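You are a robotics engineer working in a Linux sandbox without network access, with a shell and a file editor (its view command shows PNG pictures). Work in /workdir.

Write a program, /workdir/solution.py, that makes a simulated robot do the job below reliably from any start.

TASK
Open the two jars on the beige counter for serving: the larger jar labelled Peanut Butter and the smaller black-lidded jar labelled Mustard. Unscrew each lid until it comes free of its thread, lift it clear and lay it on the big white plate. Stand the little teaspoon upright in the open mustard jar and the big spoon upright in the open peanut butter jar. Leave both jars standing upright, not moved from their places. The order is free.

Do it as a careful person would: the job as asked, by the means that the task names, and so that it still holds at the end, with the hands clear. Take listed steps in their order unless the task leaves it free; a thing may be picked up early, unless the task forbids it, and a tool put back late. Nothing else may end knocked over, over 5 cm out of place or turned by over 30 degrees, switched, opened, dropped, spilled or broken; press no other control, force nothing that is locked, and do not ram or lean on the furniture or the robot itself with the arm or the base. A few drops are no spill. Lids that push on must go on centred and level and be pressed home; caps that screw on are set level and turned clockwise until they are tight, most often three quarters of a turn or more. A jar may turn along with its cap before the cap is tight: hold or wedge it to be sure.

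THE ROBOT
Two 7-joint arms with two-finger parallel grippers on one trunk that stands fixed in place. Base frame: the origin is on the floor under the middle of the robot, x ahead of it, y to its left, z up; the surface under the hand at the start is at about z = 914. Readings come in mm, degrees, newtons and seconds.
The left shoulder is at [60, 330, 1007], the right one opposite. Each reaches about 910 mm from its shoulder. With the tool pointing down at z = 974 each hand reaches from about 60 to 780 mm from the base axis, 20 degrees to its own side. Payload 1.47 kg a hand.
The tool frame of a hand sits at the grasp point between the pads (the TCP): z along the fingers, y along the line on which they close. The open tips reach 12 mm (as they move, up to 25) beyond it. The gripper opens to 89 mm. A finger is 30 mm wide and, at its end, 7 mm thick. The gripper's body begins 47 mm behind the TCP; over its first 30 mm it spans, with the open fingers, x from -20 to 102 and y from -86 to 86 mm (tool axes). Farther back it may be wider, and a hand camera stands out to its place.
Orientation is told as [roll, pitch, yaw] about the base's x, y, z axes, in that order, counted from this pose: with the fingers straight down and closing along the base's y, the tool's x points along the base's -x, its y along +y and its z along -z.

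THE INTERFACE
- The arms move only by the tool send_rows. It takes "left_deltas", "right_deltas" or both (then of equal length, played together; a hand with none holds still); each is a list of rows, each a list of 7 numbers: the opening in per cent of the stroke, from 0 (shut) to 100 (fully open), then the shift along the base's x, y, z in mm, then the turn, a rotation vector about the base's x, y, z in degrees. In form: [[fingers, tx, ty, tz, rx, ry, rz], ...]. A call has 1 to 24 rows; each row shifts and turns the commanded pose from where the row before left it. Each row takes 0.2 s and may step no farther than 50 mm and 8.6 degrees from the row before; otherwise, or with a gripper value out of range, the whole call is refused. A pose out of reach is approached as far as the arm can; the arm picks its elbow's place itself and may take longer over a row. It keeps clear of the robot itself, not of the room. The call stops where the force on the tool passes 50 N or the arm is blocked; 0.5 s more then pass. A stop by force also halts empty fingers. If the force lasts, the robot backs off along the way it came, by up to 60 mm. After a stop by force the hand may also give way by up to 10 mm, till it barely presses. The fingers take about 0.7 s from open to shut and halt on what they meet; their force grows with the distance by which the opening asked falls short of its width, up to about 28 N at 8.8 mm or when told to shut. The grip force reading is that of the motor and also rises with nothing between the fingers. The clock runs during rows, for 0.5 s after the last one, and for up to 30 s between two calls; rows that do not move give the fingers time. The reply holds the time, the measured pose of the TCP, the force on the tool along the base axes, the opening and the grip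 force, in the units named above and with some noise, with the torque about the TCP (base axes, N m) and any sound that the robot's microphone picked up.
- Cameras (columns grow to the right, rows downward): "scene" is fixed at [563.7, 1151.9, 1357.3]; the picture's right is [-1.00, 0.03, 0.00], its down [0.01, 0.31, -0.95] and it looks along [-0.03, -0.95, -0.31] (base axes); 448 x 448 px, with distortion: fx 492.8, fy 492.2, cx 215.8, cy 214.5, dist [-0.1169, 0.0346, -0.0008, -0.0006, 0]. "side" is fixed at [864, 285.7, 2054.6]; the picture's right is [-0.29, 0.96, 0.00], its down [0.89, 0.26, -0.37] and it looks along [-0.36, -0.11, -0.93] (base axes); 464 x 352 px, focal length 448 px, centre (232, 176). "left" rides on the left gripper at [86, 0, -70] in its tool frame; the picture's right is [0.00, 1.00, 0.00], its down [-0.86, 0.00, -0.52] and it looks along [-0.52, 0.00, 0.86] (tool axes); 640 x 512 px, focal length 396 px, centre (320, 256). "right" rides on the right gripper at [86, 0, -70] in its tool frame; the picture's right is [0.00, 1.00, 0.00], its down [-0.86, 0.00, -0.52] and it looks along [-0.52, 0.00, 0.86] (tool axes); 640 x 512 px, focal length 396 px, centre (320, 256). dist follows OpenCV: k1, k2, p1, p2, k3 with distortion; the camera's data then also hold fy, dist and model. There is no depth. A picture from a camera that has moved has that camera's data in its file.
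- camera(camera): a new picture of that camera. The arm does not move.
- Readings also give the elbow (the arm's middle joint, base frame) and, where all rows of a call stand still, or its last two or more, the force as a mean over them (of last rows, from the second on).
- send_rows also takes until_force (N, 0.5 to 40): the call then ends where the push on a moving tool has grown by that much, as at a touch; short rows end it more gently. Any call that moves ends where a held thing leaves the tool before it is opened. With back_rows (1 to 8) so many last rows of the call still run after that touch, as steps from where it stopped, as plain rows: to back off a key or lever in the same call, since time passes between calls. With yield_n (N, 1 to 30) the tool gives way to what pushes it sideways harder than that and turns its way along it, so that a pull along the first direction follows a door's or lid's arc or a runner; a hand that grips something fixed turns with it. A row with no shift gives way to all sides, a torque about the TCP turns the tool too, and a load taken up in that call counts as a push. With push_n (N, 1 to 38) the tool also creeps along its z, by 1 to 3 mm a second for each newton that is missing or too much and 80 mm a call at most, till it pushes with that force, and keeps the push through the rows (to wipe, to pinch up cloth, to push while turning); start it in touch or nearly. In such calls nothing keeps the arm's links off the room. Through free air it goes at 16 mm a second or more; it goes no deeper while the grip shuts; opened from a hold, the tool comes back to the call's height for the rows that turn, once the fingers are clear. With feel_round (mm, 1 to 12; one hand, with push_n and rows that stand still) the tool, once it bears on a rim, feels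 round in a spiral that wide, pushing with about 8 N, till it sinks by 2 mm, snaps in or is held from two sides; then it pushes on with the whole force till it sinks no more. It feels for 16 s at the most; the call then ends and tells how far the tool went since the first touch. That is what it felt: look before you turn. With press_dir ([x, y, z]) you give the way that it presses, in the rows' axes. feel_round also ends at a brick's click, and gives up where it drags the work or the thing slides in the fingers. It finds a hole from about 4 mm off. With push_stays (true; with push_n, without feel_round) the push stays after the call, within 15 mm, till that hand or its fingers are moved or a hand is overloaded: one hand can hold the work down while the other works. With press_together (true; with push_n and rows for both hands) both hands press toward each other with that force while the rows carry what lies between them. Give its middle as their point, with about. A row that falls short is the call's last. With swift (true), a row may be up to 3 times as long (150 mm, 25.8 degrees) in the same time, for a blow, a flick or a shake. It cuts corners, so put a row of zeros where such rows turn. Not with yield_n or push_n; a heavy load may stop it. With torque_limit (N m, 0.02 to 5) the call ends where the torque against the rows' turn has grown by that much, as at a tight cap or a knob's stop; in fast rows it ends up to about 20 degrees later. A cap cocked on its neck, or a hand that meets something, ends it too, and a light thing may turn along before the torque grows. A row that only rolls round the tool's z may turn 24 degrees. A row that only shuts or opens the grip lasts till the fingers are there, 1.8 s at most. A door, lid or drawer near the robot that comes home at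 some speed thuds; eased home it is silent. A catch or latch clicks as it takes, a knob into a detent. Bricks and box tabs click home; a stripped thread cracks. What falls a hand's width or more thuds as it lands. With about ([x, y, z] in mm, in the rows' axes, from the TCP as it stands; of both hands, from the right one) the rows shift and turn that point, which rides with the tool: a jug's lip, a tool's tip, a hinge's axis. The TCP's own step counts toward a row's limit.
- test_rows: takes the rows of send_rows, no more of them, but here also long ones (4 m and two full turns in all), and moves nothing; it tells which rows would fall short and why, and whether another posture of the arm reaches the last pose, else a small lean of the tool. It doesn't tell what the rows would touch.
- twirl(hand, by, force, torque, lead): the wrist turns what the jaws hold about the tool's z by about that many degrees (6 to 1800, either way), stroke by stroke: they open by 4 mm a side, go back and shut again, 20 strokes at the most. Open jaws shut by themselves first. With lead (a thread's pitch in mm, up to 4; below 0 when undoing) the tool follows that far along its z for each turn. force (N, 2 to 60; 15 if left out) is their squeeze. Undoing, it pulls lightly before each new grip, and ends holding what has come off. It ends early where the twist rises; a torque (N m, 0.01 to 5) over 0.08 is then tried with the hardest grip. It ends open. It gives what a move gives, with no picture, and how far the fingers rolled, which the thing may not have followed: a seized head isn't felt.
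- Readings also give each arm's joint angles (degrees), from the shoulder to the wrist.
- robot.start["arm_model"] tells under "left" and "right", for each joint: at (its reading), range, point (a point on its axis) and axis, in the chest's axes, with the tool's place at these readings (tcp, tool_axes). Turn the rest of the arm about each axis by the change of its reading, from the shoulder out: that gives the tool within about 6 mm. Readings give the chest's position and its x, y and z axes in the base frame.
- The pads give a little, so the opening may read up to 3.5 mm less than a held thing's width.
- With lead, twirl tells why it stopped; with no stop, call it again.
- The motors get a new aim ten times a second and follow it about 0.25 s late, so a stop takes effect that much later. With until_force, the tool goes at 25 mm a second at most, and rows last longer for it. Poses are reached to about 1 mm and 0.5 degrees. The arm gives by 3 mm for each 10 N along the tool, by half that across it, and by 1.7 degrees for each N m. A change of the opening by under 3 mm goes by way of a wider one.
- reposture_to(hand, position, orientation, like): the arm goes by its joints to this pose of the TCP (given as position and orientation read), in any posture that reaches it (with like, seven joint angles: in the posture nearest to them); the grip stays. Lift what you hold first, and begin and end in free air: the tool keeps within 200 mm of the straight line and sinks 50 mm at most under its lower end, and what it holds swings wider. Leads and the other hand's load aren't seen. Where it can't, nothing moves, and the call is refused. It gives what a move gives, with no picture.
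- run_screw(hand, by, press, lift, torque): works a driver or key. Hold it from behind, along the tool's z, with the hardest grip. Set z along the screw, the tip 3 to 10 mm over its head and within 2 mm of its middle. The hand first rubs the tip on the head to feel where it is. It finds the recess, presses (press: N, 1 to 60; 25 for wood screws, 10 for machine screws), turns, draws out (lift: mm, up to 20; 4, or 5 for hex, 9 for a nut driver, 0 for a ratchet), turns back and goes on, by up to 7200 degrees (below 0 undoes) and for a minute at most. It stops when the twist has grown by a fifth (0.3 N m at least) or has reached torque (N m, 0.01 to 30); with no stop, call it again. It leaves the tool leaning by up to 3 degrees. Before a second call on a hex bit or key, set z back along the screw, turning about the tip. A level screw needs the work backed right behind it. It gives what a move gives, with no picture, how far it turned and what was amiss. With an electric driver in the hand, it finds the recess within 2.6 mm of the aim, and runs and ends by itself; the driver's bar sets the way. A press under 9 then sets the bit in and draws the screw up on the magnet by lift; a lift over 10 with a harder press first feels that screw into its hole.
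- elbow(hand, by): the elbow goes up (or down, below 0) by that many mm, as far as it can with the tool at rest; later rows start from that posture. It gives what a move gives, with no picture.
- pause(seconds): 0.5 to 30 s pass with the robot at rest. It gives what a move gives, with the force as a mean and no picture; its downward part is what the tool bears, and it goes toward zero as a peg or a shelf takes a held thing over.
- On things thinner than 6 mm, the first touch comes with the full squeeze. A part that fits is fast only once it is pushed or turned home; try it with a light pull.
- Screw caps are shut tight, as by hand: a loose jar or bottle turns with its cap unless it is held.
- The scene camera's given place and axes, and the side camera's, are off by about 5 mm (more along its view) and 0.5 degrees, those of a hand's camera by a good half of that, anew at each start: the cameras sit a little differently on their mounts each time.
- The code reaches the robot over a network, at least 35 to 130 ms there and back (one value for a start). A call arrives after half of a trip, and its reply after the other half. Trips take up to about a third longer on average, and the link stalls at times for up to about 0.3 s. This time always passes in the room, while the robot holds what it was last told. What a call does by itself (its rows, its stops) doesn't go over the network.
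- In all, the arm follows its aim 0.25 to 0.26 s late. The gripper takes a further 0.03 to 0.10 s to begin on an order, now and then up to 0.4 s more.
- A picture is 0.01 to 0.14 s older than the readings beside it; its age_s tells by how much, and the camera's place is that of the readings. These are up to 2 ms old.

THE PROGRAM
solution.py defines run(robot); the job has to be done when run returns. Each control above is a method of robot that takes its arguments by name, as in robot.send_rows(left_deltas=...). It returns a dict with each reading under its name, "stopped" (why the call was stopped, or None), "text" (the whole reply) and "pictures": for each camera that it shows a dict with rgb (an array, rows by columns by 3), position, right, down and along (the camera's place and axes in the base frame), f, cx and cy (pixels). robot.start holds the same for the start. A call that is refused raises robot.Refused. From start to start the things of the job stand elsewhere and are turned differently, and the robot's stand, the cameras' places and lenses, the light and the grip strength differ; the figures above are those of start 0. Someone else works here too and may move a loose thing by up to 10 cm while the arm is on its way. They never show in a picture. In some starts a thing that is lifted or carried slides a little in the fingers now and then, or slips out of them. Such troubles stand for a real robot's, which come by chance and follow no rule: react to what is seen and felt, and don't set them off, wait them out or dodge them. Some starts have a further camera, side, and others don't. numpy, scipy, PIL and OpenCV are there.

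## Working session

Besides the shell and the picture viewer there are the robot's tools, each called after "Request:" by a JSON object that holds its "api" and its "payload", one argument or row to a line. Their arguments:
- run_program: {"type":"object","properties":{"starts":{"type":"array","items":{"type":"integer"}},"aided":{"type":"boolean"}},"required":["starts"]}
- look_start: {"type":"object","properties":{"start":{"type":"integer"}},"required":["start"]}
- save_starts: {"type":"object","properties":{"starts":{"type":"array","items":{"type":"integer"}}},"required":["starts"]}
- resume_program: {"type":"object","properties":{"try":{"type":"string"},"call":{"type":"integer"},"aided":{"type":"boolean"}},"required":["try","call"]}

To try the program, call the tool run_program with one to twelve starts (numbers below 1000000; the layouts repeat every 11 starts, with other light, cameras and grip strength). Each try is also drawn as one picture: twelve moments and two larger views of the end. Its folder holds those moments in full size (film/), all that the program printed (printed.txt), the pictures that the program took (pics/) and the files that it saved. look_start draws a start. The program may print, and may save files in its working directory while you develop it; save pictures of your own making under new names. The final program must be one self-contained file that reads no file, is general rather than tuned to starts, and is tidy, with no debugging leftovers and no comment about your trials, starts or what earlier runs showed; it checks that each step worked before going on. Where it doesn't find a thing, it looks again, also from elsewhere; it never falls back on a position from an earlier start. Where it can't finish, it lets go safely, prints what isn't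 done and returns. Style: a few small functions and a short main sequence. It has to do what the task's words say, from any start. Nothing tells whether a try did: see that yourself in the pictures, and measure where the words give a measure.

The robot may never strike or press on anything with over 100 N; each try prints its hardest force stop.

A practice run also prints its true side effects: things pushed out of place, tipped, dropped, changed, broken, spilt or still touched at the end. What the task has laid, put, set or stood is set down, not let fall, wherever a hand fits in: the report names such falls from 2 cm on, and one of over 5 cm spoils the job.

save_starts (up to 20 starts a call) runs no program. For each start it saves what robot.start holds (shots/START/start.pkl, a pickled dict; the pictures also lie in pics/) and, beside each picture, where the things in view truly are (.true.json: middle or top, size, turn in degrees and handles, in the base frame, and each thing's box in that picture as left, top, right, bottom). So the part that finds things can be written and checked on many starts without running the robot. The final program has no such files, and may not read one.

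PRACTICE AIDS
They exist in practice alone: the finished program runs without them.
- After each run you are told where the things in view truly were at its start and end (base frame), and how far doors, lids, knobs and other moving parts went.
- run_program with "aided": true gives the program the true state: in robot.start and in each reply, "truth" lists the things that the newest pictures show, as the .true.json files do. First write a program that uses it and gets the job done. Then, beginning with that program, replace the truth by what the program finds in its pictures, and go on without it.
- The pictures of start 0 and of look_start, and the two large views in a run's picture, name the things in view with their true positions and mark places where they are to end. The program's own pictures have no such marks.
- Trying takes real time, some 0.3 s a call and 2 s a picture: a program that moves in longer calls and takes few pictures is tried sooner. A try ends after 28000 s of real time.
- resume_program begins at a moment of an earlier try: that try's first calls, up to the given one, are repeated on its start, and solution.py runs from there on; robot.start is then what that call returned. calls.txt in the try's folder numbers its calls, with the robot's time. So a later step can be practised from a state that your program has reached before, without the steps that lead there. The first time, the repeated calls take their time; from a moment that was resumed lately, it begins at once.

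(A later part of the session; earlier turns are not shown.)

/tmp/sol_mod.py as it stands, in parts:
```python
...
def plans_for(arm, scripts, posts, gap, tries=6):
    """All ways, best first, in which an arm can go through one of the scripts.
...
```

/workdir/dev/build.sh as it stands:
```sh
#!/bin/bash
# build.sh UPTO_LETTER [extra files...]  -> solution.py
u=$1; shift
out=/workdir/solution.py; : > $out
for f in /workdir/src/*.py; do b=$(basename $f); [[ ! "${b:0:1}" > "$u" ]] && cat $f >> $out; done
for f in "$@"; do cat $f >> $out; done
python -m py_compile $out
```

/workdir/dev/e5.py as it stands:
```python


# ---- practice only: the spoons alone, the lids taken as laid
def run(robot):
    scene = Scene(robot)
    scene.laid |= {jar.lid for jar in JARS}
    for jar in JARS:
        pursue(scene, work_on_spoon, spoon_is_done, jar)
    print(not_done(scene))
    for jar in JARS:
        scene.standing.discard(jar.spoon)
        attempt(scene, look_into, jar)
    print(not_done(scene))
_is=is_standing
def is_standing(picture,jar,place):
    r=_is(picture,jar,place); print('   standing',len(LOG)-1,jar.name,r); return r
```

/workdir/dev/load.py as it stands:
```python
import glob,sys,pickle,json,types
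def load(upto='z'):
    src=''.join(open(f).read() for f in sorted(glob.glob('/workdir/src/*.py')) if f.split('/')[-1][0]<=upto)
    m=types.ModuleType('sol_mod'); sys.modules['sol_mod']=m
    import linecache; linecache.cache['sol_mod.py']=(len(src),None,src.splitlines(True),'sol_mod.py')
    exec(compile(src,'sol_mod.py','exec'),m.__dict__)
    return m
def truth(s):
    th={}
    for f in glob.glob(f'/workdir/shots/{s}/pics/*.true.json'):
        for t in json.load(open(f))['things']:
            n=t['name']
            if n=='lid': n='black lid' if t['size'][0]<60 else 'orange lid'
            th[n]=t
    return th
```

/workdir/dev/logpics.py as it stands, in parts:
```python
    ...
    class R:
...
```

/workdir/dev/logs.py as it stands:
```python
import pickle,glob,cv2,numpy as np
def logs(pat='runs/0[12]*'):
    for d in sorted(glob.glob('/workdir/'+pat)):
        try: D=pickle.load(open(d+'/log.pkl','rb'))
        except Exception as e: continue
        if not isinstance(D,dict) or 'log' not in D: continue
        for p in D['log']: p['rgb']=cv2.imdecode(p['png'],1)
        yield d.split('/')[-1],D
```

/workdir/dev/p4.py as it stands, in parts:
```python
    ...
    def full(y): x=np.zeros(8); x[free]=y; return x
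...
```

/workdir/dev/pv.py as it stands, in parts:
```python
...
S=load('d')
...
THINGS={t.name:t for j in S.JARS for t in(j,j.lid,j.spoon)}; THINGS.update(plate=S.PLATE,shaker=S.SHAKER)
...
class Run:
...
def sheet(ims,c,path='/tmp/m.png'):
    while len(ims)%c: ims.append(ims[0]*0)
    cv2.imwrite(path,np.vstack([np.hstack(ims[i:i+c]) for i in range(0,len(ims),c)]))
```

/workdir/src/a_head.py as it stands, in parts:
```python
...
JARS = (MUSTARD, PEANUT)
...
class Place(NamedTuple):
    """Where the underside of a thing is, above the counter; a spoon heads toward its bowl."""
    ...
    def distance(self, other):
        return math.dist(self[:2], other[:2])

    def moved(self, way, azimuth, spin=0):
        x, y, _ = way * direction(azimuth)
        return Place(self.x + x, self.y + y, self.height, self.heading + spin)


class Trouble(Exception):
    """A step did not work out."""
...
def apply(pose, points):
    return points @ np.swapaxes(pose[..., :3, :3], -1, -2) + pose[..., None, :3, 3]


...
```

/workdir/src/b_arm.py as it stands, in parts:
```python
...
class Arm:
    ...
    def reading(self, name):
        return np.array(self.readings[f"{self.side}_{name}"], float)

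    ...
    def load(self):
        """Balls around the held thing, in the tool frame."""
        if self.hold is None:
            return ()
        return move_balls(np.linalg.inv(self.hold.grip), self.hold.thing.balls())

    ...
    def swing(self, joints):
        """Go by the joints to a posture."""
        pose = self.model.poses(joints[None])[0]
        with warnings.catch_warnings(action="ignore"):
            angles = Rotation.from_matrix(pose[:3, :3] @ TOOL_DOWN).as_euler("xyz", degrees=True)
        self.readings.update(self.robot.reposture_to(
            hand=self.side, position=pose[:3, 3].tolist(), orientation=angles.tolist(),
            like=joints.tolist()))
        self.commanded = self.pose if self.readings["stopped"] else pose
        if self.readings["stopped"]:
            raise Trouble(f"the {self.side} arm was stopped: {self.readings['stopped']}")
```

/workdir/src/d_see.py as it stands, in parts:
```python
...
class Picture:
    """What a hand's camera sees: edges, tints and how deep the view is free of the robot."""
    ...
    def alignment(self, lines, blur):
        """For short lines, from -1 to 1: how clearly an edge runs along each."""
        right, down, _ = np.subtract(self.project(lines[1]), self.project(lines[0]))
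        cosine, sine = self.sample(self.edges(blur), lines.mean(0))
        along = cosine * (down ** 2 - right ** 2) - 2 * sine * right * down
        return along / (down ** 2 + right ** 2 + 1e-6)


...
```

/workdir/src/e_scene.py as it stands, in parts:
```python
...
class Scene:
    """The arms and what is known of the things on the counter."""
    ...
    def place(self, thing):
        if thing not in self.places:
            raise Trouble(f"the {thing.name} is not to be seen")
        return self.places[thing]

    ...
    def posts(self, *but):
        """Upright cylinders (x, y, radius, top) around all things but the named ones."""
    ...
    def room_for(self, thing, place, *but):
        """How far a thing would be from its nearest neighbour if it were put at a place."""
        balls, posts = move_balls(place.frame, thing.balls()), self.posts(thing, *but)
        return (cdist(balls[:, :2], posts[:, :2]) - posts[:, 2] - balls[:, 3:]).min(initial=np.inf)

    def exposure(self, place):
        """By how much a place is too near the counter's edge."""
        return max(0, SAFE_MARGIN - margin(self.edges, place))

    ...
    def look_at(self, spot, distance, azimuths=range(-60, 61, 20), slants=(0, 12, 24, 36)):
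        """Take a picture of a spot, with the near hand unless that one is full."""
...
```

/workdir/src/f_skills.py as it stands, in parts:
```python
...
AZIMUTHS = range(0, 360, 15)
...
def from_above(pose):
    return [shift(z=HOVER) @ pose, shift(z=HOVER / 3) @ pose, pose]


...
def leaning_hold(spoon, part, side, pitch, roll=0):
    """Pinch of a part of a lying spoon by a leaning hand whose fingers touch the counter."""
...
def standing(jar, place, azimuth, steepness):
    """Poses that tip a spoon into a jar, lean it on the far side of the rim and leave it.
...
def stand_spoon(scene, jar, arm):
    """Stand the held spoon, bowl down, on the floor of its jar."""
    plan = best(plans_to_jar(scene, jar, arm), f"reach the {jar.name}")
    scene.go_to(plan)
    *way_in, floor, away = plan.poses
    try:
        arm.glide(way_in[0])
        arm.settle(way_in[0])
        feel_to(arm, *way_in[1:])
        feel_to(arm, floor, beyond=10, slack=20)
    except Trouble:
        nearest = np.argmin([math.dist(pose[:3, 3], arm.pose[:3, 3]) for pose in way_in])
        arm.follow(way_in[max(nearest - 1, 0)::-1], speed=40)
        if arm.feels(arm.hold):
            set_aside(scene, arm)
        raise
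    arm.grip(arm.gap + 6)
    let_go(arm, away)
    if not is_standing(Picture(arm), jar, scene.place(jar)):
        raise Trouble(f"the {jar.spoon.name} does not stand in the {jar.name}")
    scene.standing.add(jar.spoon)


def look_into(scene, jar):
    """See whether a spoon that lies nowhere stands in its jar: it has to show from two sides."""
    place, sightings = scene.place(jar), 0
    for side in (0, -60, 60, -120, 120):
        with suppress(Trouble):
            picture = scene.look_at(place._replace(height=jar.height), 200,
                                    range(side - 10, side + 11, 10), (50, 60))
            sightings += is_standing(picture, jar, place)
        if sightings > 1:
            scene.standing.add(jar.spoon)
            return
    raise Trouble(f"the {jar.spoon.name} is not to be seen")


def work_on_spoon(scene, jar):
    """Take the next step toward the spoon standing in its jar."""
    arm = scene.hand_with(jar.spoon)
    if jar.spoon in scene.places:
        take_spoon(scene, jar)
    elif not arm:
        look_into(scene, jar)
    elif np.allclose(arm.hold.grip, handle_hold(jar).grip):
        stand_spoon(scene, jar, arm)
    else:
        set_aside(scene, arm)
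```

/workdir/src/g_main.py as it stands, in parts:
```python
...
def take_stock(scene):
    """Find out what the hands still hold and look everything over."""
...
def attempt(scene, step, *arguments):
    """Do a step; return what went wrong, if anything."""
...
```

```bash
cd /workdir/dev; export OMP_NUM_THREADS=1 OPENBLAS_NUM_THREADS=1; cat > p22.py <<'E'
from pv import *
import itertools
O=pickle.load(open('/workdir/dev/standing.pkl','rb'))
def pic(o):
    p=dict(o['p']); p['rgb']=cv2.imdecode(p['png'],1); R=Run({'model':o['model'],'log':[p]}); R.arms[p['side']].camera_fit=o['fit']; return R.pic(0)
grid=S.grid
def handles(jar,place):
    rows=grid(*[range(-33,34,3)]*2,*[np.arange(-.8,.81,.08)]*2)
    feet,leans=rows[:,:2],rows[:,2:]
    r=np.hypot(*feet.T)
    # the spoon's lower end lies inside the jar, and its handle near the rim
    ok=(r<jar.lid.radius-3)&(r>jar.lid.radius-16)&(np.hypot(*(feet-leans*jar.height*.6).T)<jar.radius)
    feet,leans=feet[ok],leans[ok]
    way=np.column_stack([leans,np.ones(len(leans))]); way/=np.linalg.norm(way,axis=1,keepdims=True)
    pts=np.column_stack([feet,np.full(len(feet),jar.height)])[:,None]+way[:,None]*np.linspace(8,jar.spoon.length/3+4,13)[:,None]+(place[0],place[1],S.COUNTER)
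    return np.stack([pts[:,:-1],pts[:,1:]])
def per_view(P,L,blur):
    v=np.nan_to_num(P.alignment(L,blur)).reshape(L.shape[1],4,3).mean(2)
    return np.clip(v,.01,1).prod(1)**.25
if __name__=='__main__':
    B=[float(a) for a in sys.argv[1:]]
    groups=[list(g) for k,g in itertools.groupby(O,key=lambda o:(o['name'],o['jar'],o['by']))]
    for g in groups:
        if g[0]['name'][:3]=='021': continue
        if len(g)>4: g=g[:6]
        jar=THINGS[g[0]['jar']]; pl=S.Place(*g[0]['place']); Ps=[pic(o) for o in g]; t=time.time()
        L=handles(jar,pl); txt=''
        for b in B:
            V=[per_view(P,L,b) for P in Ps]
            txt+=f' |{b}: '+' '.join('%.2f'%v.max() for v in V)
            if len(V)>1: txt+=' pairs '+' '.join('%.2f'%np.minimum(a,c).max() for a,c in itertools.combinations(V[:4],2))
            N=[[per_view(P,handles(jar,pl.moved(110,az)),b) for P in Ps[:3]] for az in (0,90,180,270)]
            txt+=' off '+' '.join('%.2f'%(max(np.minimum(a,c).max() for a,c in itertools.combinations(n,2)) if len(n)>1 else n[0].max()) for n in N)
        print(g[0]['name'],g[0]['i'],jar.name[:4],g[0]['stands'],L.shape[1],txt,flush=True)
E
time python p22.py 2 3.5
```

```text
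024_start0 16 must True 22736  |2.0: 0.35 off 0.03 0.19 0.35 0.15 |3.5: 0.29 off 0.03 0.16 0.25 0.13Traceback (most recent call last):
  File "/workdir/dev/p22.py", line 29, in <module>
    V=[per_view(P,L,b) for P in Ps]
       ~~~~~~~~^^^^^^^
  File "/workdir/dev/p22.py", line 18, in per_view
    v=np.nan_to_num(P.alignment(L,blur)).reshape(L.shape[1],4,3).mean(2)
                    ~~~~~~~~~~~^^^^^^^^
  File "sol_mod.py", line 710, in alignment
    cosine, sine = self.sample(self.edges(blur), lines.mean(0))
                   ~~~~~~~~~~~^^^^^^^^^^^^^^^^^^^^^^^^^^^^^^^^^
  File "sol_mod.py", line 699, in sample
    in_sight = depths < cv2.remap(self.free_depth, *pixels, cv2.INTER_NEAREST)
                        ~~~~~~~~~^^^^^^^^^^^^^^^^^^^^^^^^^^^^^^^^^^^^^^^^^^^^^
cv2.error: OpenCV(4.12.0) /io/opencv/modules/imgproc/src/imgwarp.cpp:1713: error: (-215:Assertion failed) dst.cols < SHRT_MAX && dst.rows < SHRT_MAX && src.cols < SHRT_MAX && src.rows < SHRT_MAX in function 'remap'


real	0m2.065s
user	0m1.885s
sys	0m0.215s
```

```bash
cd /workdir/dev; export OMP_NUM_THREADS=1 OPENBLAS_NUM_THREADS=1; python - <<'E'
s=open('p22.py').read()
s=s.replace("v=np.nan_to_num(P.alignment(L,blur)).reshape","v=np.nan_to_num(np.vstack([P.alignment(l,blur) for l in np.array_split(L,4,axis=1)])).reshape")
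open('p22.py','w').write(s)
E
time python p22.py 2 3.5
```

```text
024_start0 16 must True 22736  |2.0: 0.35 off 0.03 0.19 0.35 0.15 |3.5: 0.29 off 0.03 0.16 0.25 0.13
024_start0 19 pean True 40944  |2.0: 0.34 off 0.09 0.16 0.07 0.34 |3.5: 0.26 off 0.07 0.14 0.05 0.24
024_start1 16 must True 22736  |2.0: 0.35 off 0.04 0.14 0.05 0.03 |3.5: 0.28 off 0.03 0.11 0.05 0.02
024_start1 22 pean True 40944  |2.0: 0.42 off 0.07 0.04 0.08 0.09 |3.5: 0.31 off 0.06 0.03 0.07 0.07
024_start10 27 must True 22736  |2.0: 0.43 off 0.03 0.12 0.24 0.06 |3.5: 0.34 off 0.03 0.11 0.15 0.04
024_start10 30 pean False 40944  |2.0: 0.36 off 0.07 0.15 0.06 0.27 |3.5: 0.30 off 0.06 0.13 0.07 0.21
024_start2 16 must True 22736  |2.0: 0.36 off 0.03 0.29 0.11 0.11 |3.5: 0.30 off 0.02 0.20 0.08 0.09
024_start2 19 pean True 40944  |2.0: 0.36 off 0.14 0.07 0.35 0.10 |3.5: 0.27 off 0.12 0.07 0.21 0.09
024_start3 16 must True 22736  |2.0: 0.37 off 0.19 0.06 0.02 0.02 |3.5: 0.28 off 0.12 0.05 0.01 0.01
024_start3 19 pean True 40944  |2.0: 0.43 off 0.07 0.31 0.10 0.29 |3.5: 0.29 off 0.08 0.22 0.11 0.24
024_start4 16 must True 22736  |2.0: 0.41 off 0.23 0.21 0.37 0.17 |3.5: 0.38 off 0.23 0.17 0.23 0.13
024_start4 19 pean True 40944  |2.0: 0.43 off 0.30 0.21 0.05 0.41 |3.5: 0.30 off 0.22 0.19 0.04 0.30
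024_start5 24 must True 22736  |2.0: 0.36 off 0.04 0.23 0.25 0.11 |3.5: 0.31 off 0.03 0.19 0.21 0.09
024_start5 54 pean True 40944  |2.0: 0.34 off 0.16 0.18 0.33 0.32 |3.5: 0.25 off 0.14 0.16 0.20 0.23
024_start6 16 must True 22736  |2.0: 0.39 off 0.02 0.05 0.01 0.02 |3.5: 0.33 off 0.02 0.04 0.01 0.02
024_start6 19 pean True 40944  |2.0: 0.46 off 0.23 0.04 0.19 0.16 |3.5: 0.31 off 0.17 0.03 0.12 0.14
024_start7 24 must True 22736  |2.0: 0.38 off 0.02 0.37 0.07 0.11 |3.5: 0.35 off 0.01 0.22 0.06 0.09
024_start7 30 pean True 40944  |2.0: 0.34 off 0.06 0.10 0.35 0.31 |3.5: 0.25 off 0.05 0.09 0.24 0.24
024_start8 24 must True 22736  |2.0: 0.44 off 0.28 0.06 0.02 0.02 |3.5: 0.32 off 0.21 0.05 0.01 0.02
024_start8 35 pean True 40944  |2.0: 0.39 off 0.08 0.14 0.27 0.35 |3.5: 0.28 off 0.06 0.12 0.25 0.28
024_start9 32 must True 22736  |2.0: 0.39 off 0.04 0.11 0.03 0.02 |3.5: 0.32 off 0.03 0.11 0.02 0.02
024_start9 35 pean True 40944  |2.0: 0.44 off 0.06 0.15 0.26 0.31 |3.5: 0.33 off 0.06 0.16 0.15 0.20
038_start0 16 must True 22736  |2.0: 0.46 off 0.15 0.04 0.06 0.03 |3.5: 0.39 off 0.10 0.04 0.05 0.02
038_start0 19 pean True 40944  |2.0: 0.37 off 0.09 0.16 0.08 0.31 |3.5: 0.29 off 0.08 0.14 0.05 0.21
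038_start1 16 must True 22736  |2.0: 0.40 off 0.04 0.17 0.08 0.04 |3.5: 0.32 off 0.03 0.14 0.05 0.03
038_start1 62 pean True 40944  |2.0: 0.42 off 0.06 0.36 0.02 0.22 |3.5: 0.32 off 0.06 0.30 0.02 0.18
038_start5 67 must True 22736  |2.0: 0.29 off 0.03 0.22 0.30 0.02 |3.5: 0.16 off 0.03 0.19 0.22 0.01
038_start5 73 pean True 40944  |2.0: 0.40 off 0.07 0.34 0.30 0.34 |3.5: 0.28 off 0.06 0.26 0.18 0.26
038_start9 16 must True 22736  |2.0: 0.34 off 0.03 0.12 0.03 0.11 |3.5: 0.25 off 0.02 0.11 0.02 0.07
038_start9 19 pean True 40944  |2.0: 0.41 off 0.04 0.17 0.27 0.30 |3.5: 0.32 off 0.04 0.17 0.15 0.20
039_start22 16 must True 22736  |2.0: 0.34 off 0.03 0.16 0.30 0.19 |3.5: 0.27 off 0.02 0.14 0.19 0.09
039_start22 27 pean True 40944  |2.0: 0.34 off 0.05 0.16 0.07 0.29 |3.5: 0.28 off 0.04 0.14 0.05 0.20
039_start25 16 must True 22736  |2.0: 0.50 off 0.22 0.07 0.02 0.02 |3.5: 0.38 off 0.15 0.07 0.01 0.02
039_start25 27 pean True 40944  |2.0: 0.37 off 0.04 0.27 0.15 0.24 |3.5: 0.27 off 0.03 0.24 0.12 0.22
039_start29 24 must True 22736  |2.0: 0.40 off 0.02 0.37 0.07 0.09 |3.5: 0.31 off 0.01 0.28 0.06 0.09
039_start29 30 pean True 40944  |2.0: 0.39 off 0.10 0.06 0.45 0.38 |3.5: 0.32 off 0.08 0.06 0.31 0.26
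041_start102 54 must False 22736  |2.0: 0.17 0.39 0.19 0.19 pairs 0.05 0.04 0.17 0.04 0.05 0.04 off 0.04 0.04 0.05 0.03 |3.5: 0.11 0.31 0.17 0.13 pairs 0.06 0.03 0.11 0.03 0.05 0.03 off 0.03 0.03 0.03 0.02
041_start102 82 pean True 40944  |2.0: 0.39 off 0.04 0.34 0.24 0.24 |3.5: 0.27 off 0.04 0.26 0.15 0.22
041_start103 82 pean True 40944  |2.0: 0.39 off 0.26 0.41 0.09 0.36 |3.5: 0.30 off 0.23 0.32 0.07 0.27
041_start108 16 must True 22736  |2.0: 0.29 off 0.04 0.08 0.04 0.05 |3.5: 0.23 off 0.03 0.06 0.03 0.04
041_start108 19 pean True 40944  |2.0: 0.35 off 0.06 0.10 0.25 0.27 |3.5: 0.26 off 0.04 0.12 0.18 0.16
042_start103 10 must True 22736  |2.0: 0.37 off 0.23 0.19 0.17 0.15 |3.5: 0.30 off 0.21 0.17 0.12 0.16
042_start103 25 must True 22736  |2.0: 0.33 0.34 pairs 0.30 off 0.05 0.04 0.03 0.01 |3.5: 0.30 0.24 pairs 0.23 off 0.04 0.04 0.02 0.01
042_start103 55 pean True 40944  |2.0: 0.40 off 0.28 0.08 0.04 0.26 |3.5: 0.29 off 0.24 0.09 0.03 0.22
042_start103 70 pean True 40944  |2.0: 0.28 0.38 0.28 0.29 0.35 0.28 pairs 0.14 0.19 0.28 0.14 0.14 0.21 off 0.05 0.09 0.07 0.04 |3.5: 0.23 0.34 0.23 0.24 0.32 0.23 pairs 0.13 0.18 0.23 0.11 0.13 0.18 off 0.05 0.06 0.08 0.04
042_start103 158 must True 22736  |2.0: 0.33 0.37 0.42 pairs 0.30 0.22 0.20 off 0.05 0.09 0.07 0.02 |3.5: 0.30 0.30 0.32 pairs 0.26 0.15 0.15 off 0.04 0.08 0.06 0.02
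042_start103 161 pean True 40944  |2.0: 0.29 0.38 0.27 pairs 0.13 0.18 0.15 off 0.06 0.09 0.07 0.04 |3.5: 0.24 0.32 0.23 pairs 0.12 0.16 0.12 off 0.06 0.06 0.08 0.04
real	1m8.623s
user	1m9.614s
sys	0m2.011s
```

```bash
cd /workdir; export OMP_NUM_THREADS=1 OPENBLAS_NUM_THREADS=1; python - <<'E'
def sub(path, old, new):
    s=open(path).read(); assert s.count(old)==1,(path,old,s.count(old)); open(path,'w').write(s.replace(old,new))
s=open('src/d_see.py').read()
a=s.index('def is_standing')
s=s[:a]+'''def handles(jar, place):
    """Short lines along each way in which a spoon's handle may rise from a jar's rim."""
    feet, leans = np.hsplit(grid(*[range(-33, 34, 3)] * 2, *[np.linspace(-0.8, 0.8, 21)] * 2), 2)
    on_rim = np.abs(np.hypot(*feet.T) - jar.lid.radius + 9.5) < 6.5
    fits = on_rim & (np.hypot(*(feet - 0.6 * jar.height * leans).T) < jar.radius)
    feet, ways = np.insert(feet[fits], 2, jar.height, 1), np.insert(leans[fits], 2, 1, 1)
    ways /= np.linalg.norm(ways, axis=1, keepdims=True)
    points = feet[:, None] + ways[:, None] * np.linspace([8], [jar.spoon.length / 3 + 4], 13)
    return apply(place.frame, np.stack([points[:, :-1], points[:, 1:]]))


def is_standing(pictures, jar, place):
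    """Whether a handle rises from a jar: clearly in a lone picture, else the same one in two."""
    def scores(picture, lines):
        quarters = np.nan_to_num(picture.alignment(lines, 2)).reshape(-1, 4, 3).mean(2)
        return quarters.clip(0.01).prod(1) ** 0.25

    chunks = np.array_split(handles(jar, place), 4, axis=1)
    views = [np.concatenate([scores(picture, lines) for lines in chunks]) for picture in pictures]
    return np.sort(views, 0)[-2:].min(0).max() > (0.125 if len(pictures) > 1 else 0.25)
'''
open('src/d_see.py','w').write(s)
f='src/f_skills.py'
sub(f,"    if not is_standing(Picture(arm), jar, scene.place(jar)):","    if not is_standing([Picture(arm)], jar, scene.place(jar)):")
s=open(f).read()
a=s.index('def look_into'); b=s.index('def work_on_spoon')
s=s[:a]+'''def look_into(scene, jar):
    """See from several sides whether a spoon that lies nowhere already stands in its jar."""
    place, pictures = scene.place(jar), []
    for side in (0, -70, 70):
        with suppress(Trouble):
            pictures.append(scene.look_at(place._replace(height=jar.height), 200,
                                          range(side - 20, side + 21, 10), (50, 60)))
        if len(pictures) > 1 and is_standing(pictures, jar, place):
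            scene.standing.add(jar.spoon)
            return
    raise Trouble(f"the {jar.spoon.name} is not to be seen")


'''+s[b:]
open(f,'w').write(s)
sub('src/b_arm.py','''            raise Trouble(f"the {self.side} arm was stopped: {self.readings['stopped']}")
''','''            raise Trouble(f"the {self.side} arm was stopped: {self.readings['stopped']}")
        if np.abs(self.joints - joints).max() > 45:
            raise Trouble(f"the {self.side} arm took another posture than was planned")
''')
sub('dev/e5.py','''def is_standing(picture,jar,place):
    r=_is(picture,jar,place)''','''def is_standing(pictures,jar,place):
    r=_is(pictures,jar,place)''')
E
cat > dev/p23.py <<'E'
from p22 import *
for k,g in itertools.groupby(O,key=lambda o:(o['name'],o['jar'],o['by'])):
    g=list(g)
    if g[0]['name'][:3]=='021': continue
    jar=THINGS[g[0]['jar']]; pl=S.Place(*g[0]['place']); Ps=[pic(o) for o in g[:3]]
    print(g[0]['name'][:3],g[0]['i'],g[0]['stands'],[bool(S.is_standing(Ps[:n+1],jar,pl)) for n in range(len(Ps))],end=' | ')
E
cd dev; time python p23.py; cd ..; grep -h "swing off" runs/*/printed.txt | python -c "
import sys,re,collections
print(sorted(collections.Counter(int(max(abs(float(x)) for x in re.findall(r'-?\d+\.',l.split('] [')[1]))//5*5) for l in sys.stdin).items()))"
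```

```text
024 16 True [True] | 024 19 True [True] | 024 16 True [True] | 024 22 True [True] | 024 27 True [True] | 024 30 False [True] | 024 16 True [True] | 024 19 True [True] | 024 16 True [True] | 024 19 True [True] | 024 16 True [True] | 024 19 True [True] | 024 24 True [True] | 024 54 True [True] | 024 16 True [True] | 024 19 True [True] | 024 24 True [True] | 024 30 True [True] | 024 24 True [True] | 024 35 True [True] | 024 32 True [True] | 024 35 True [True] | 038 16 True [True] | 038 19 True [True] | 038 16 True [True] | 038 62 True [True] | 038 67 True [True] | 038 73 True [True] | 038 16 True [True] | 038 19 True [True] | 039 16 True [True] | 039 27 True [True] | 039 16 True [True] | 039 27 True [True] | 039 24 True [True] | 039 30 True [True] | 041 54 False [False, False, False] | 041 82 True [True] | 041 82 True [True] | 041 16 True [True] | 041 19 True [True] | 042 10 True [True] | 042 25 True [True, True] | 042 55 True [True] | 042 70 True [True, True, True] | 042 158 True [True, True, True] | 042 161 True [True, True, True] | [(5, 6), (10, 2), (15, 7), (20, 3), (25, 3), (30, 1), (50, 1), (85, 1), (90, 1), (95, 1), (110, 1)]
real	0m25.441s
user	0m23.128s
sys	0m2.475s
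```

```bash
cd /workdir/dev; export OMP_NUM_THREADS=1 OPENBLAS_NUM_THREADS=1; python - <<'E'
from p22 import *
o=[o for o in O if o['name']=='024_start10' and o['i']==30][0]
print(o['place'],[(t['name'],t['centre'],t['tilt']) for t in o['p']['truth']])
cv2.imwrite('/tmp/m.png',cv2.imdecode(o['p']['png'],1)[...,::-1])
E
cd ..; cat > dev/e6.py <<'E'


# ---- practice only: slides with each kind of pinch
def run(robot):
    scene = Scene(robot)
    take_stock(scene)
    for part, pitch in (("end", 90), ("bowl", 90), ("end", 60), ("bowl", 60), ("end", 120), ("bowl", 120), ("end", 45), ("bowl", 135)):
        for jar in JARS:
            spoon = jar.spoon
            if scene.in_doubt: take_stock(scene)
            here = scene.place(spoon)
            goals = [here.moved(70, az, sp) for az in AZIMUTHS[::2] for sp in (-30, 30)]
            goals = [g for g in goals if not scene.exposure(g) and all(scene.room_for(spoon, Place(*on)) > 10 for on in np.linspace(here, g))]
            scripts = [(((part, side, pitch), goal), goal.distance((560, here.y)) / 10, from_above(here.frame @ leaning_hold(spoon, part, side, pitch).grip) + from_above(goal.frame @ leaning_hold(spoon, part, side, pitch).grip)[::-1]) for side in (0, 180) for goal in goals]
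            plans = [plan for arm in scene.arms for plan in plans_for(arm, scripts, scene.posts(spoon), 30)]
            attempt(scene, slide_spoon, spoon, plans)
            print('     now', spoon in scene.places and np.round(scene.places[spoon]), [(t['centre'], t['yaw'], t['tilt']) for t in scene.arms[0].readings['truth'] if t['name'] == spoon.name.split()[-1]])
_co=close_on
def close_on(arm,hold):
    try: _co(arm,hold)
    finally: print('     gap',arm.gap,'force',arm.reading('finger_force'),'expected',round(hold.width,1))
E
dev/build.sh g dev/logpics.py dev/trace.py dev/e6.py
```

```text
(485.0, 204.0, 0.0, 0.0) [('peanut butter jar', [485.0, 204.0, 969.0], 0), ('dinner plate', [806.0, -22.0, 926.0], 0), ('mustard jar', [366.0, -150.0, 957.0], 0), ('teaspoon', [367.0, -162.0, 984.0], 76), ('spoon', [477.0, 175.0, 1012.0], 86), ('lid', [786.0, 5.0, 930.0], 0)]
```

View /tmp/m.png

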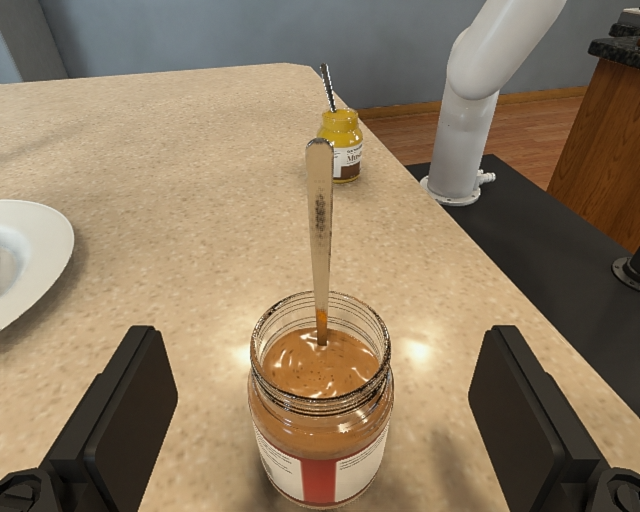

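Request:
{"api": "run_program", "payload": {
  "starts": [9],
  "aided": true
}}

```text
start 9: the program ran to its end; ended at 714 s after 365 calls; force stops 0; side effects: none; picture: runs/043_start9/film.png
truly, at the start (base frame, mm): peanut butter jar middle [377.0, 4.0, 969.0], turned 139.0 degrees; dinner plate middle [822.0, 30.0, 926.0], turned -90.0 degrees; mustard jar middle [585.0, -318.0, 957.0], turned 150.0 degrees; teaspoon middle [685.0, -426.0, 921.0], turned 16.0 degrees; spoon middle [522.0, 292.0, 923.0], turned -129.0 degrees; lid middle [377.0, 4.0, 1017.0], turned 139.0 degrees; lid middle [585.0, -318.0, 997.0], turned 150.0 degrees
truly, at the end (base frame, mm): peanut butter jar middle [377.0, 4.0, 969.0], turned 139.0 degrees; dinner plate middle [822.0, 30.0, 926.0], turned -90.0 degrees; mustard jar middle [585.0, -318.0, 957.0], turned 150.0 degrees; teaspoon middle [550.0, -420.0, 921.0], turned 77.0 degrees; spoon middle [537.0, 293.0, 923.0], turned -136.0 degrees; lid middle [377.0, 4.0, 1017.0], turned 139.0 degrees; lid middle [585.0, -318.0, 997.0], turned 150.0 degrees
1] slide_spoon  teaspoon <right [('end', 0, 120), [546.0, -428.0, 0.0, 16.0]] merit -2.8> !! Trouble('the teaspoon is not where it was taken to be')
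Trouble: the teaspoon is not where it was taken to be
     now [ 616. -428.    0.   46.] [([616.0, -428.0, 921.0], 46.0, 0)]
   survey 53 plate:0 shake:2 teasp:1 orang:1 musta:1 big s:0 peanu:1 black:1
   near 53 big spoon err None was off 0
[454] slide_spoon  big spoon <left [('end', 0, 120), [536.0, 295.0, 0.0, 285.0]] merit -3.7> !! Trouble('the big spoon is not where it was taken to be')
Trouble: the big spoon is not where it was taken to be
     now [606. 295.   0. 255.] [([606.0, 295.0, 923.0], -106.0, 0)]
   survey 60 plate:2 shake:2 teasp:1 orang:1 musta:1 big s:2 peanu:1 black:1
   near 60 teaspoon err [1.  3.3 0.  0.1] was off 1
     gap 28.2 force 12.5 expected 29.4
[529] slide_spoon teaspoon <right [('bowl', 180, 120), [546.0, -427.0, 0.0, 76.0]] merit -3.5> ->  cpu 1.0 
     now [ 545. -426.    0.   75.] [([546.0, -427.0, 921.0], 77.0, 0)]
     gap 39.3 force 12.8 expected 39.7
[556] slide_spoon big spoon <left [('bowl', 180, 120), [535.0, 294.0, 0.0, 224.0]] merit -3.8> ->  cpu 1.1 
     now [537. 293.   0. 224.] [([537.0, 293.0, 923.0], -136.0, 0)]
     gap 5.8 force 0.0 expected 8.6
[576] slide_spoon  teaspoon <right [('end', 0, 45), [615.0, -426.0, 0.0, 45.0]] merit -9.1> !! Trouble('the right hand has no proper hold of the teaspoon')
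Trouble: the right hand has no proper hold of the teaspoon
     now [ 547. -426.    0.   77.] [([550.0, -420.0, 921.0], 77.0, 18)]
   survey 71 plate:2 shake:2 teasp:1 orang:1 musta:1 big s:1 peanu:1 black:1
   near 71 big spoon err None was off 1
[640] slide_spoon  big spoon <right [('end', 180, 45), [571.0, 233.0, 0.0, 194.0]] merit -8.9> !! Trouble('the big spoon is not where it was taken to be')
Trouble: the big spoon is not where it was taken to be
     now [536. 294.   0. 224.] [([537.0, 293.0, 923.0], -136.0, 0)]
   survey 78 plate:0 shake:2 teasp:0 orang:1 musta:1 big s:1 peanu:1 black:1
[666] slide_spoon  teaspoon  !! Trouble('there is no way to reach the teaspoon')
Trouble: there is no way to reach the teaspoon
     now [ 550. -420.    0.   75.] [([550.0, -420.0, 921.0], 77.0, 18)]
   survey 84 plate:1 shake:2 teasp:1 orang:1 musta:1 big s:1 peanu:1 black:1
[714] slide_spoon  big spoon  !! Trouble('there is no way to reach the big spoon')
Trouble: there is no way to reach the big spoon
     now [536. 293.   0. 224.] [([537.0, 293.0, 923.0], -136.0, 0)]
```

```bash
cd /workdir; cut -c1-200 runs/043_start9/printed.txt | grep -v survey | head -48; cd dev;  export OMP_NUM_THREADS=1 OPENBLAS_NUM_THREADS=1; python - <<'E'
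from pv import *
for name,D in logs('runs/043*'):
    ims=[]
    for i,p in enumerate(D['log']):
        if 'grasp' in p['by']:
            im=p['rgb'][...,::-1].copy(); cv2.putText(im,str(i),(5,25),0,1,(0,0,255),2); ims.append(cv2.resize(im,None,fx=.6,fy=.6,interpolation=cv2.INTER_AREA))
    sheet(ims,5)
E
```

```text
   near 6 teaspoon err None was off 1
[49] slide_spoon  teaspoon <right [('end', 0, 90), [616.0, -426.0, 0.0, 46.0]] merit -7.3> !! Trouble('the teaspoon is not where it was taken to be')
Trouble: the teaspoon is not where it was taken to be
     now [ 686. -426.    0.   16.] [([685.0, -426.0, 921.0], 16.0, 0)]
     gap 12.6 force 27.5 expected 11
[112] slide_spoon big spoon <left [('end', 180, 90), [591.0, 292.0, 0.0, 260.0]] merit -4.7> ->  cpu 0.9 
     now [592. 291.   0. 260.] [([592.0, 293.0, 923.0], -100.0, 0)]
[112] slide_spoon  teaspoon  !! Trouble('there is no way to reach the teaspoon')
Trouble: there is no way to reach the teaspoon
     now [ 686. -426.    0.   16.] [([685.0, -426.0, 921.0], 16.0, 0)]
     gap 39.2 force 11.8 expected 39.7
[175] slide_spoon  big spoon <left [('bowl', 0, 90), [522.0, 292.0, 0.0, 290.0]] merit -5.2> !! Trouble('the left hand met something on its way')
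Trouble: the left hand met something on its way
     now False [([535.0, 294.0, 923.0], -75.0, 0)]
     gap 7.5 force 0.1 expected 8.6
[239] slide_spoon  teaspoon <right [('end', 0, 60), [616.0, -426.0, 0.0, 46.0]] merit -6.7> !! Trouble('the right hand has no proper hold of the teaspoon')
Trouble: the right hand has no proper hold of the teaspoon
     now [ 685. -427.    0.   16.] [([685.0, -426.0, 921.0], 17.0, 0)]
   near 35 big spoon err None was off 1
[294] slide_spoon  big spoon <left [('end', 180, 60), [606.0, 293.0, 0.0, 255.0]] merit -7.0> !! Trouble('the big spoon is not where it was taken to be')
Trouble: the big spoon is not where it was taken to be
     now [536. 293.   0. 285.] [([535.0, 294.0, 923.0], -75.0, 0)]
     gap 28.2 force 13.1 expected 29.4
[373] slide_spoon teaspoon <right [('bowl', 0, 60), [616.0, -426.0, 0.0, 47.0]] merit -6.9> ->  cpu 1.1 
     now [ 616. -428.    0.   46.] [([616.0, -428.0, 921.0], 46.0, 0)]
     gap 39.0 force 14.7 expected 39.7
[395] slide_spoon big spoon <left [('bowl', 180, 60), [605.0, 293.0, 0.0, 255.0]] merit -6.3> ->  cpu 1.0 
     now [606. 294.   0. 254.] [([606.0, 295.0, 923.0], -106.0, 0)]
   near 46 teaspoon err None was off 0
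[401] slide_spoon  teaspoon <right [('end', 0, 120), [546.0, -428.0, 0.0, 16.0]] merit -2.8> !! Trouble('the teaspoon is not where it was taken to be')
Trouble: the teaspoon is not where it was taken to be
     now [ 616. -428.    0.   46.] [([616.0, -428.0, 921.0], 46.0, 0)]
   near 53 big spoon err None was off 0
[454] slide_spoon  big spoon <left [('end', 0, 120), [536.0, 295.0, 0.0, 285.0]] merit -3.7> !! Trouble('the big spoon is not where it was taken to be')
Trouble: the big spoon is not where it was taken to be
     now [606. 295.   0. 255.] [([606.0, 295.0, 923.0], -106.0, 0)]
   near 60 teaspoon err [1.  3.3 0.  0.1] was off 1
     gap 28.2 force 12.5 expected 29.4
[529] slide_spoon teaspoon <right [('bowl', 180, 120), [546.0, -427.0, 0.0, 76.0]] merit -3.5> ->  cpu 1.0 
     now [ 545. -426.    0.   75.] [([546.0, -427.0, 921.0], 77.0, 0)]
     gap 39.3 force 12.8 expected 39.7
[556] slide_spoon big spoon <left [('bowl', 180, 120), [535.0, 294.0, 0.0, 224.0]] merit -3.8> ->  cpu 1.1 
     now [537. 293.   0. 224.] [([537.0, 293.0, 923.0], -136.0, 0)]
     gap 5.8 force 0.0 expected 8.6
[576] slide_spoon  teaspoon <right [('end', 0, 45), [615.0, -426.0, 0.0, 45.0]] merit -9.1> !! Trouble('the right hand has no proper hold of the teaspoon')
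Trouble: the right hand has no proper hold of the teaspoon
     now [ 547. -426.    0.   77.] [([550.0, -420.0, 921.0], 77.0, 18)]
   near 71 big spoon err None was off 1
```

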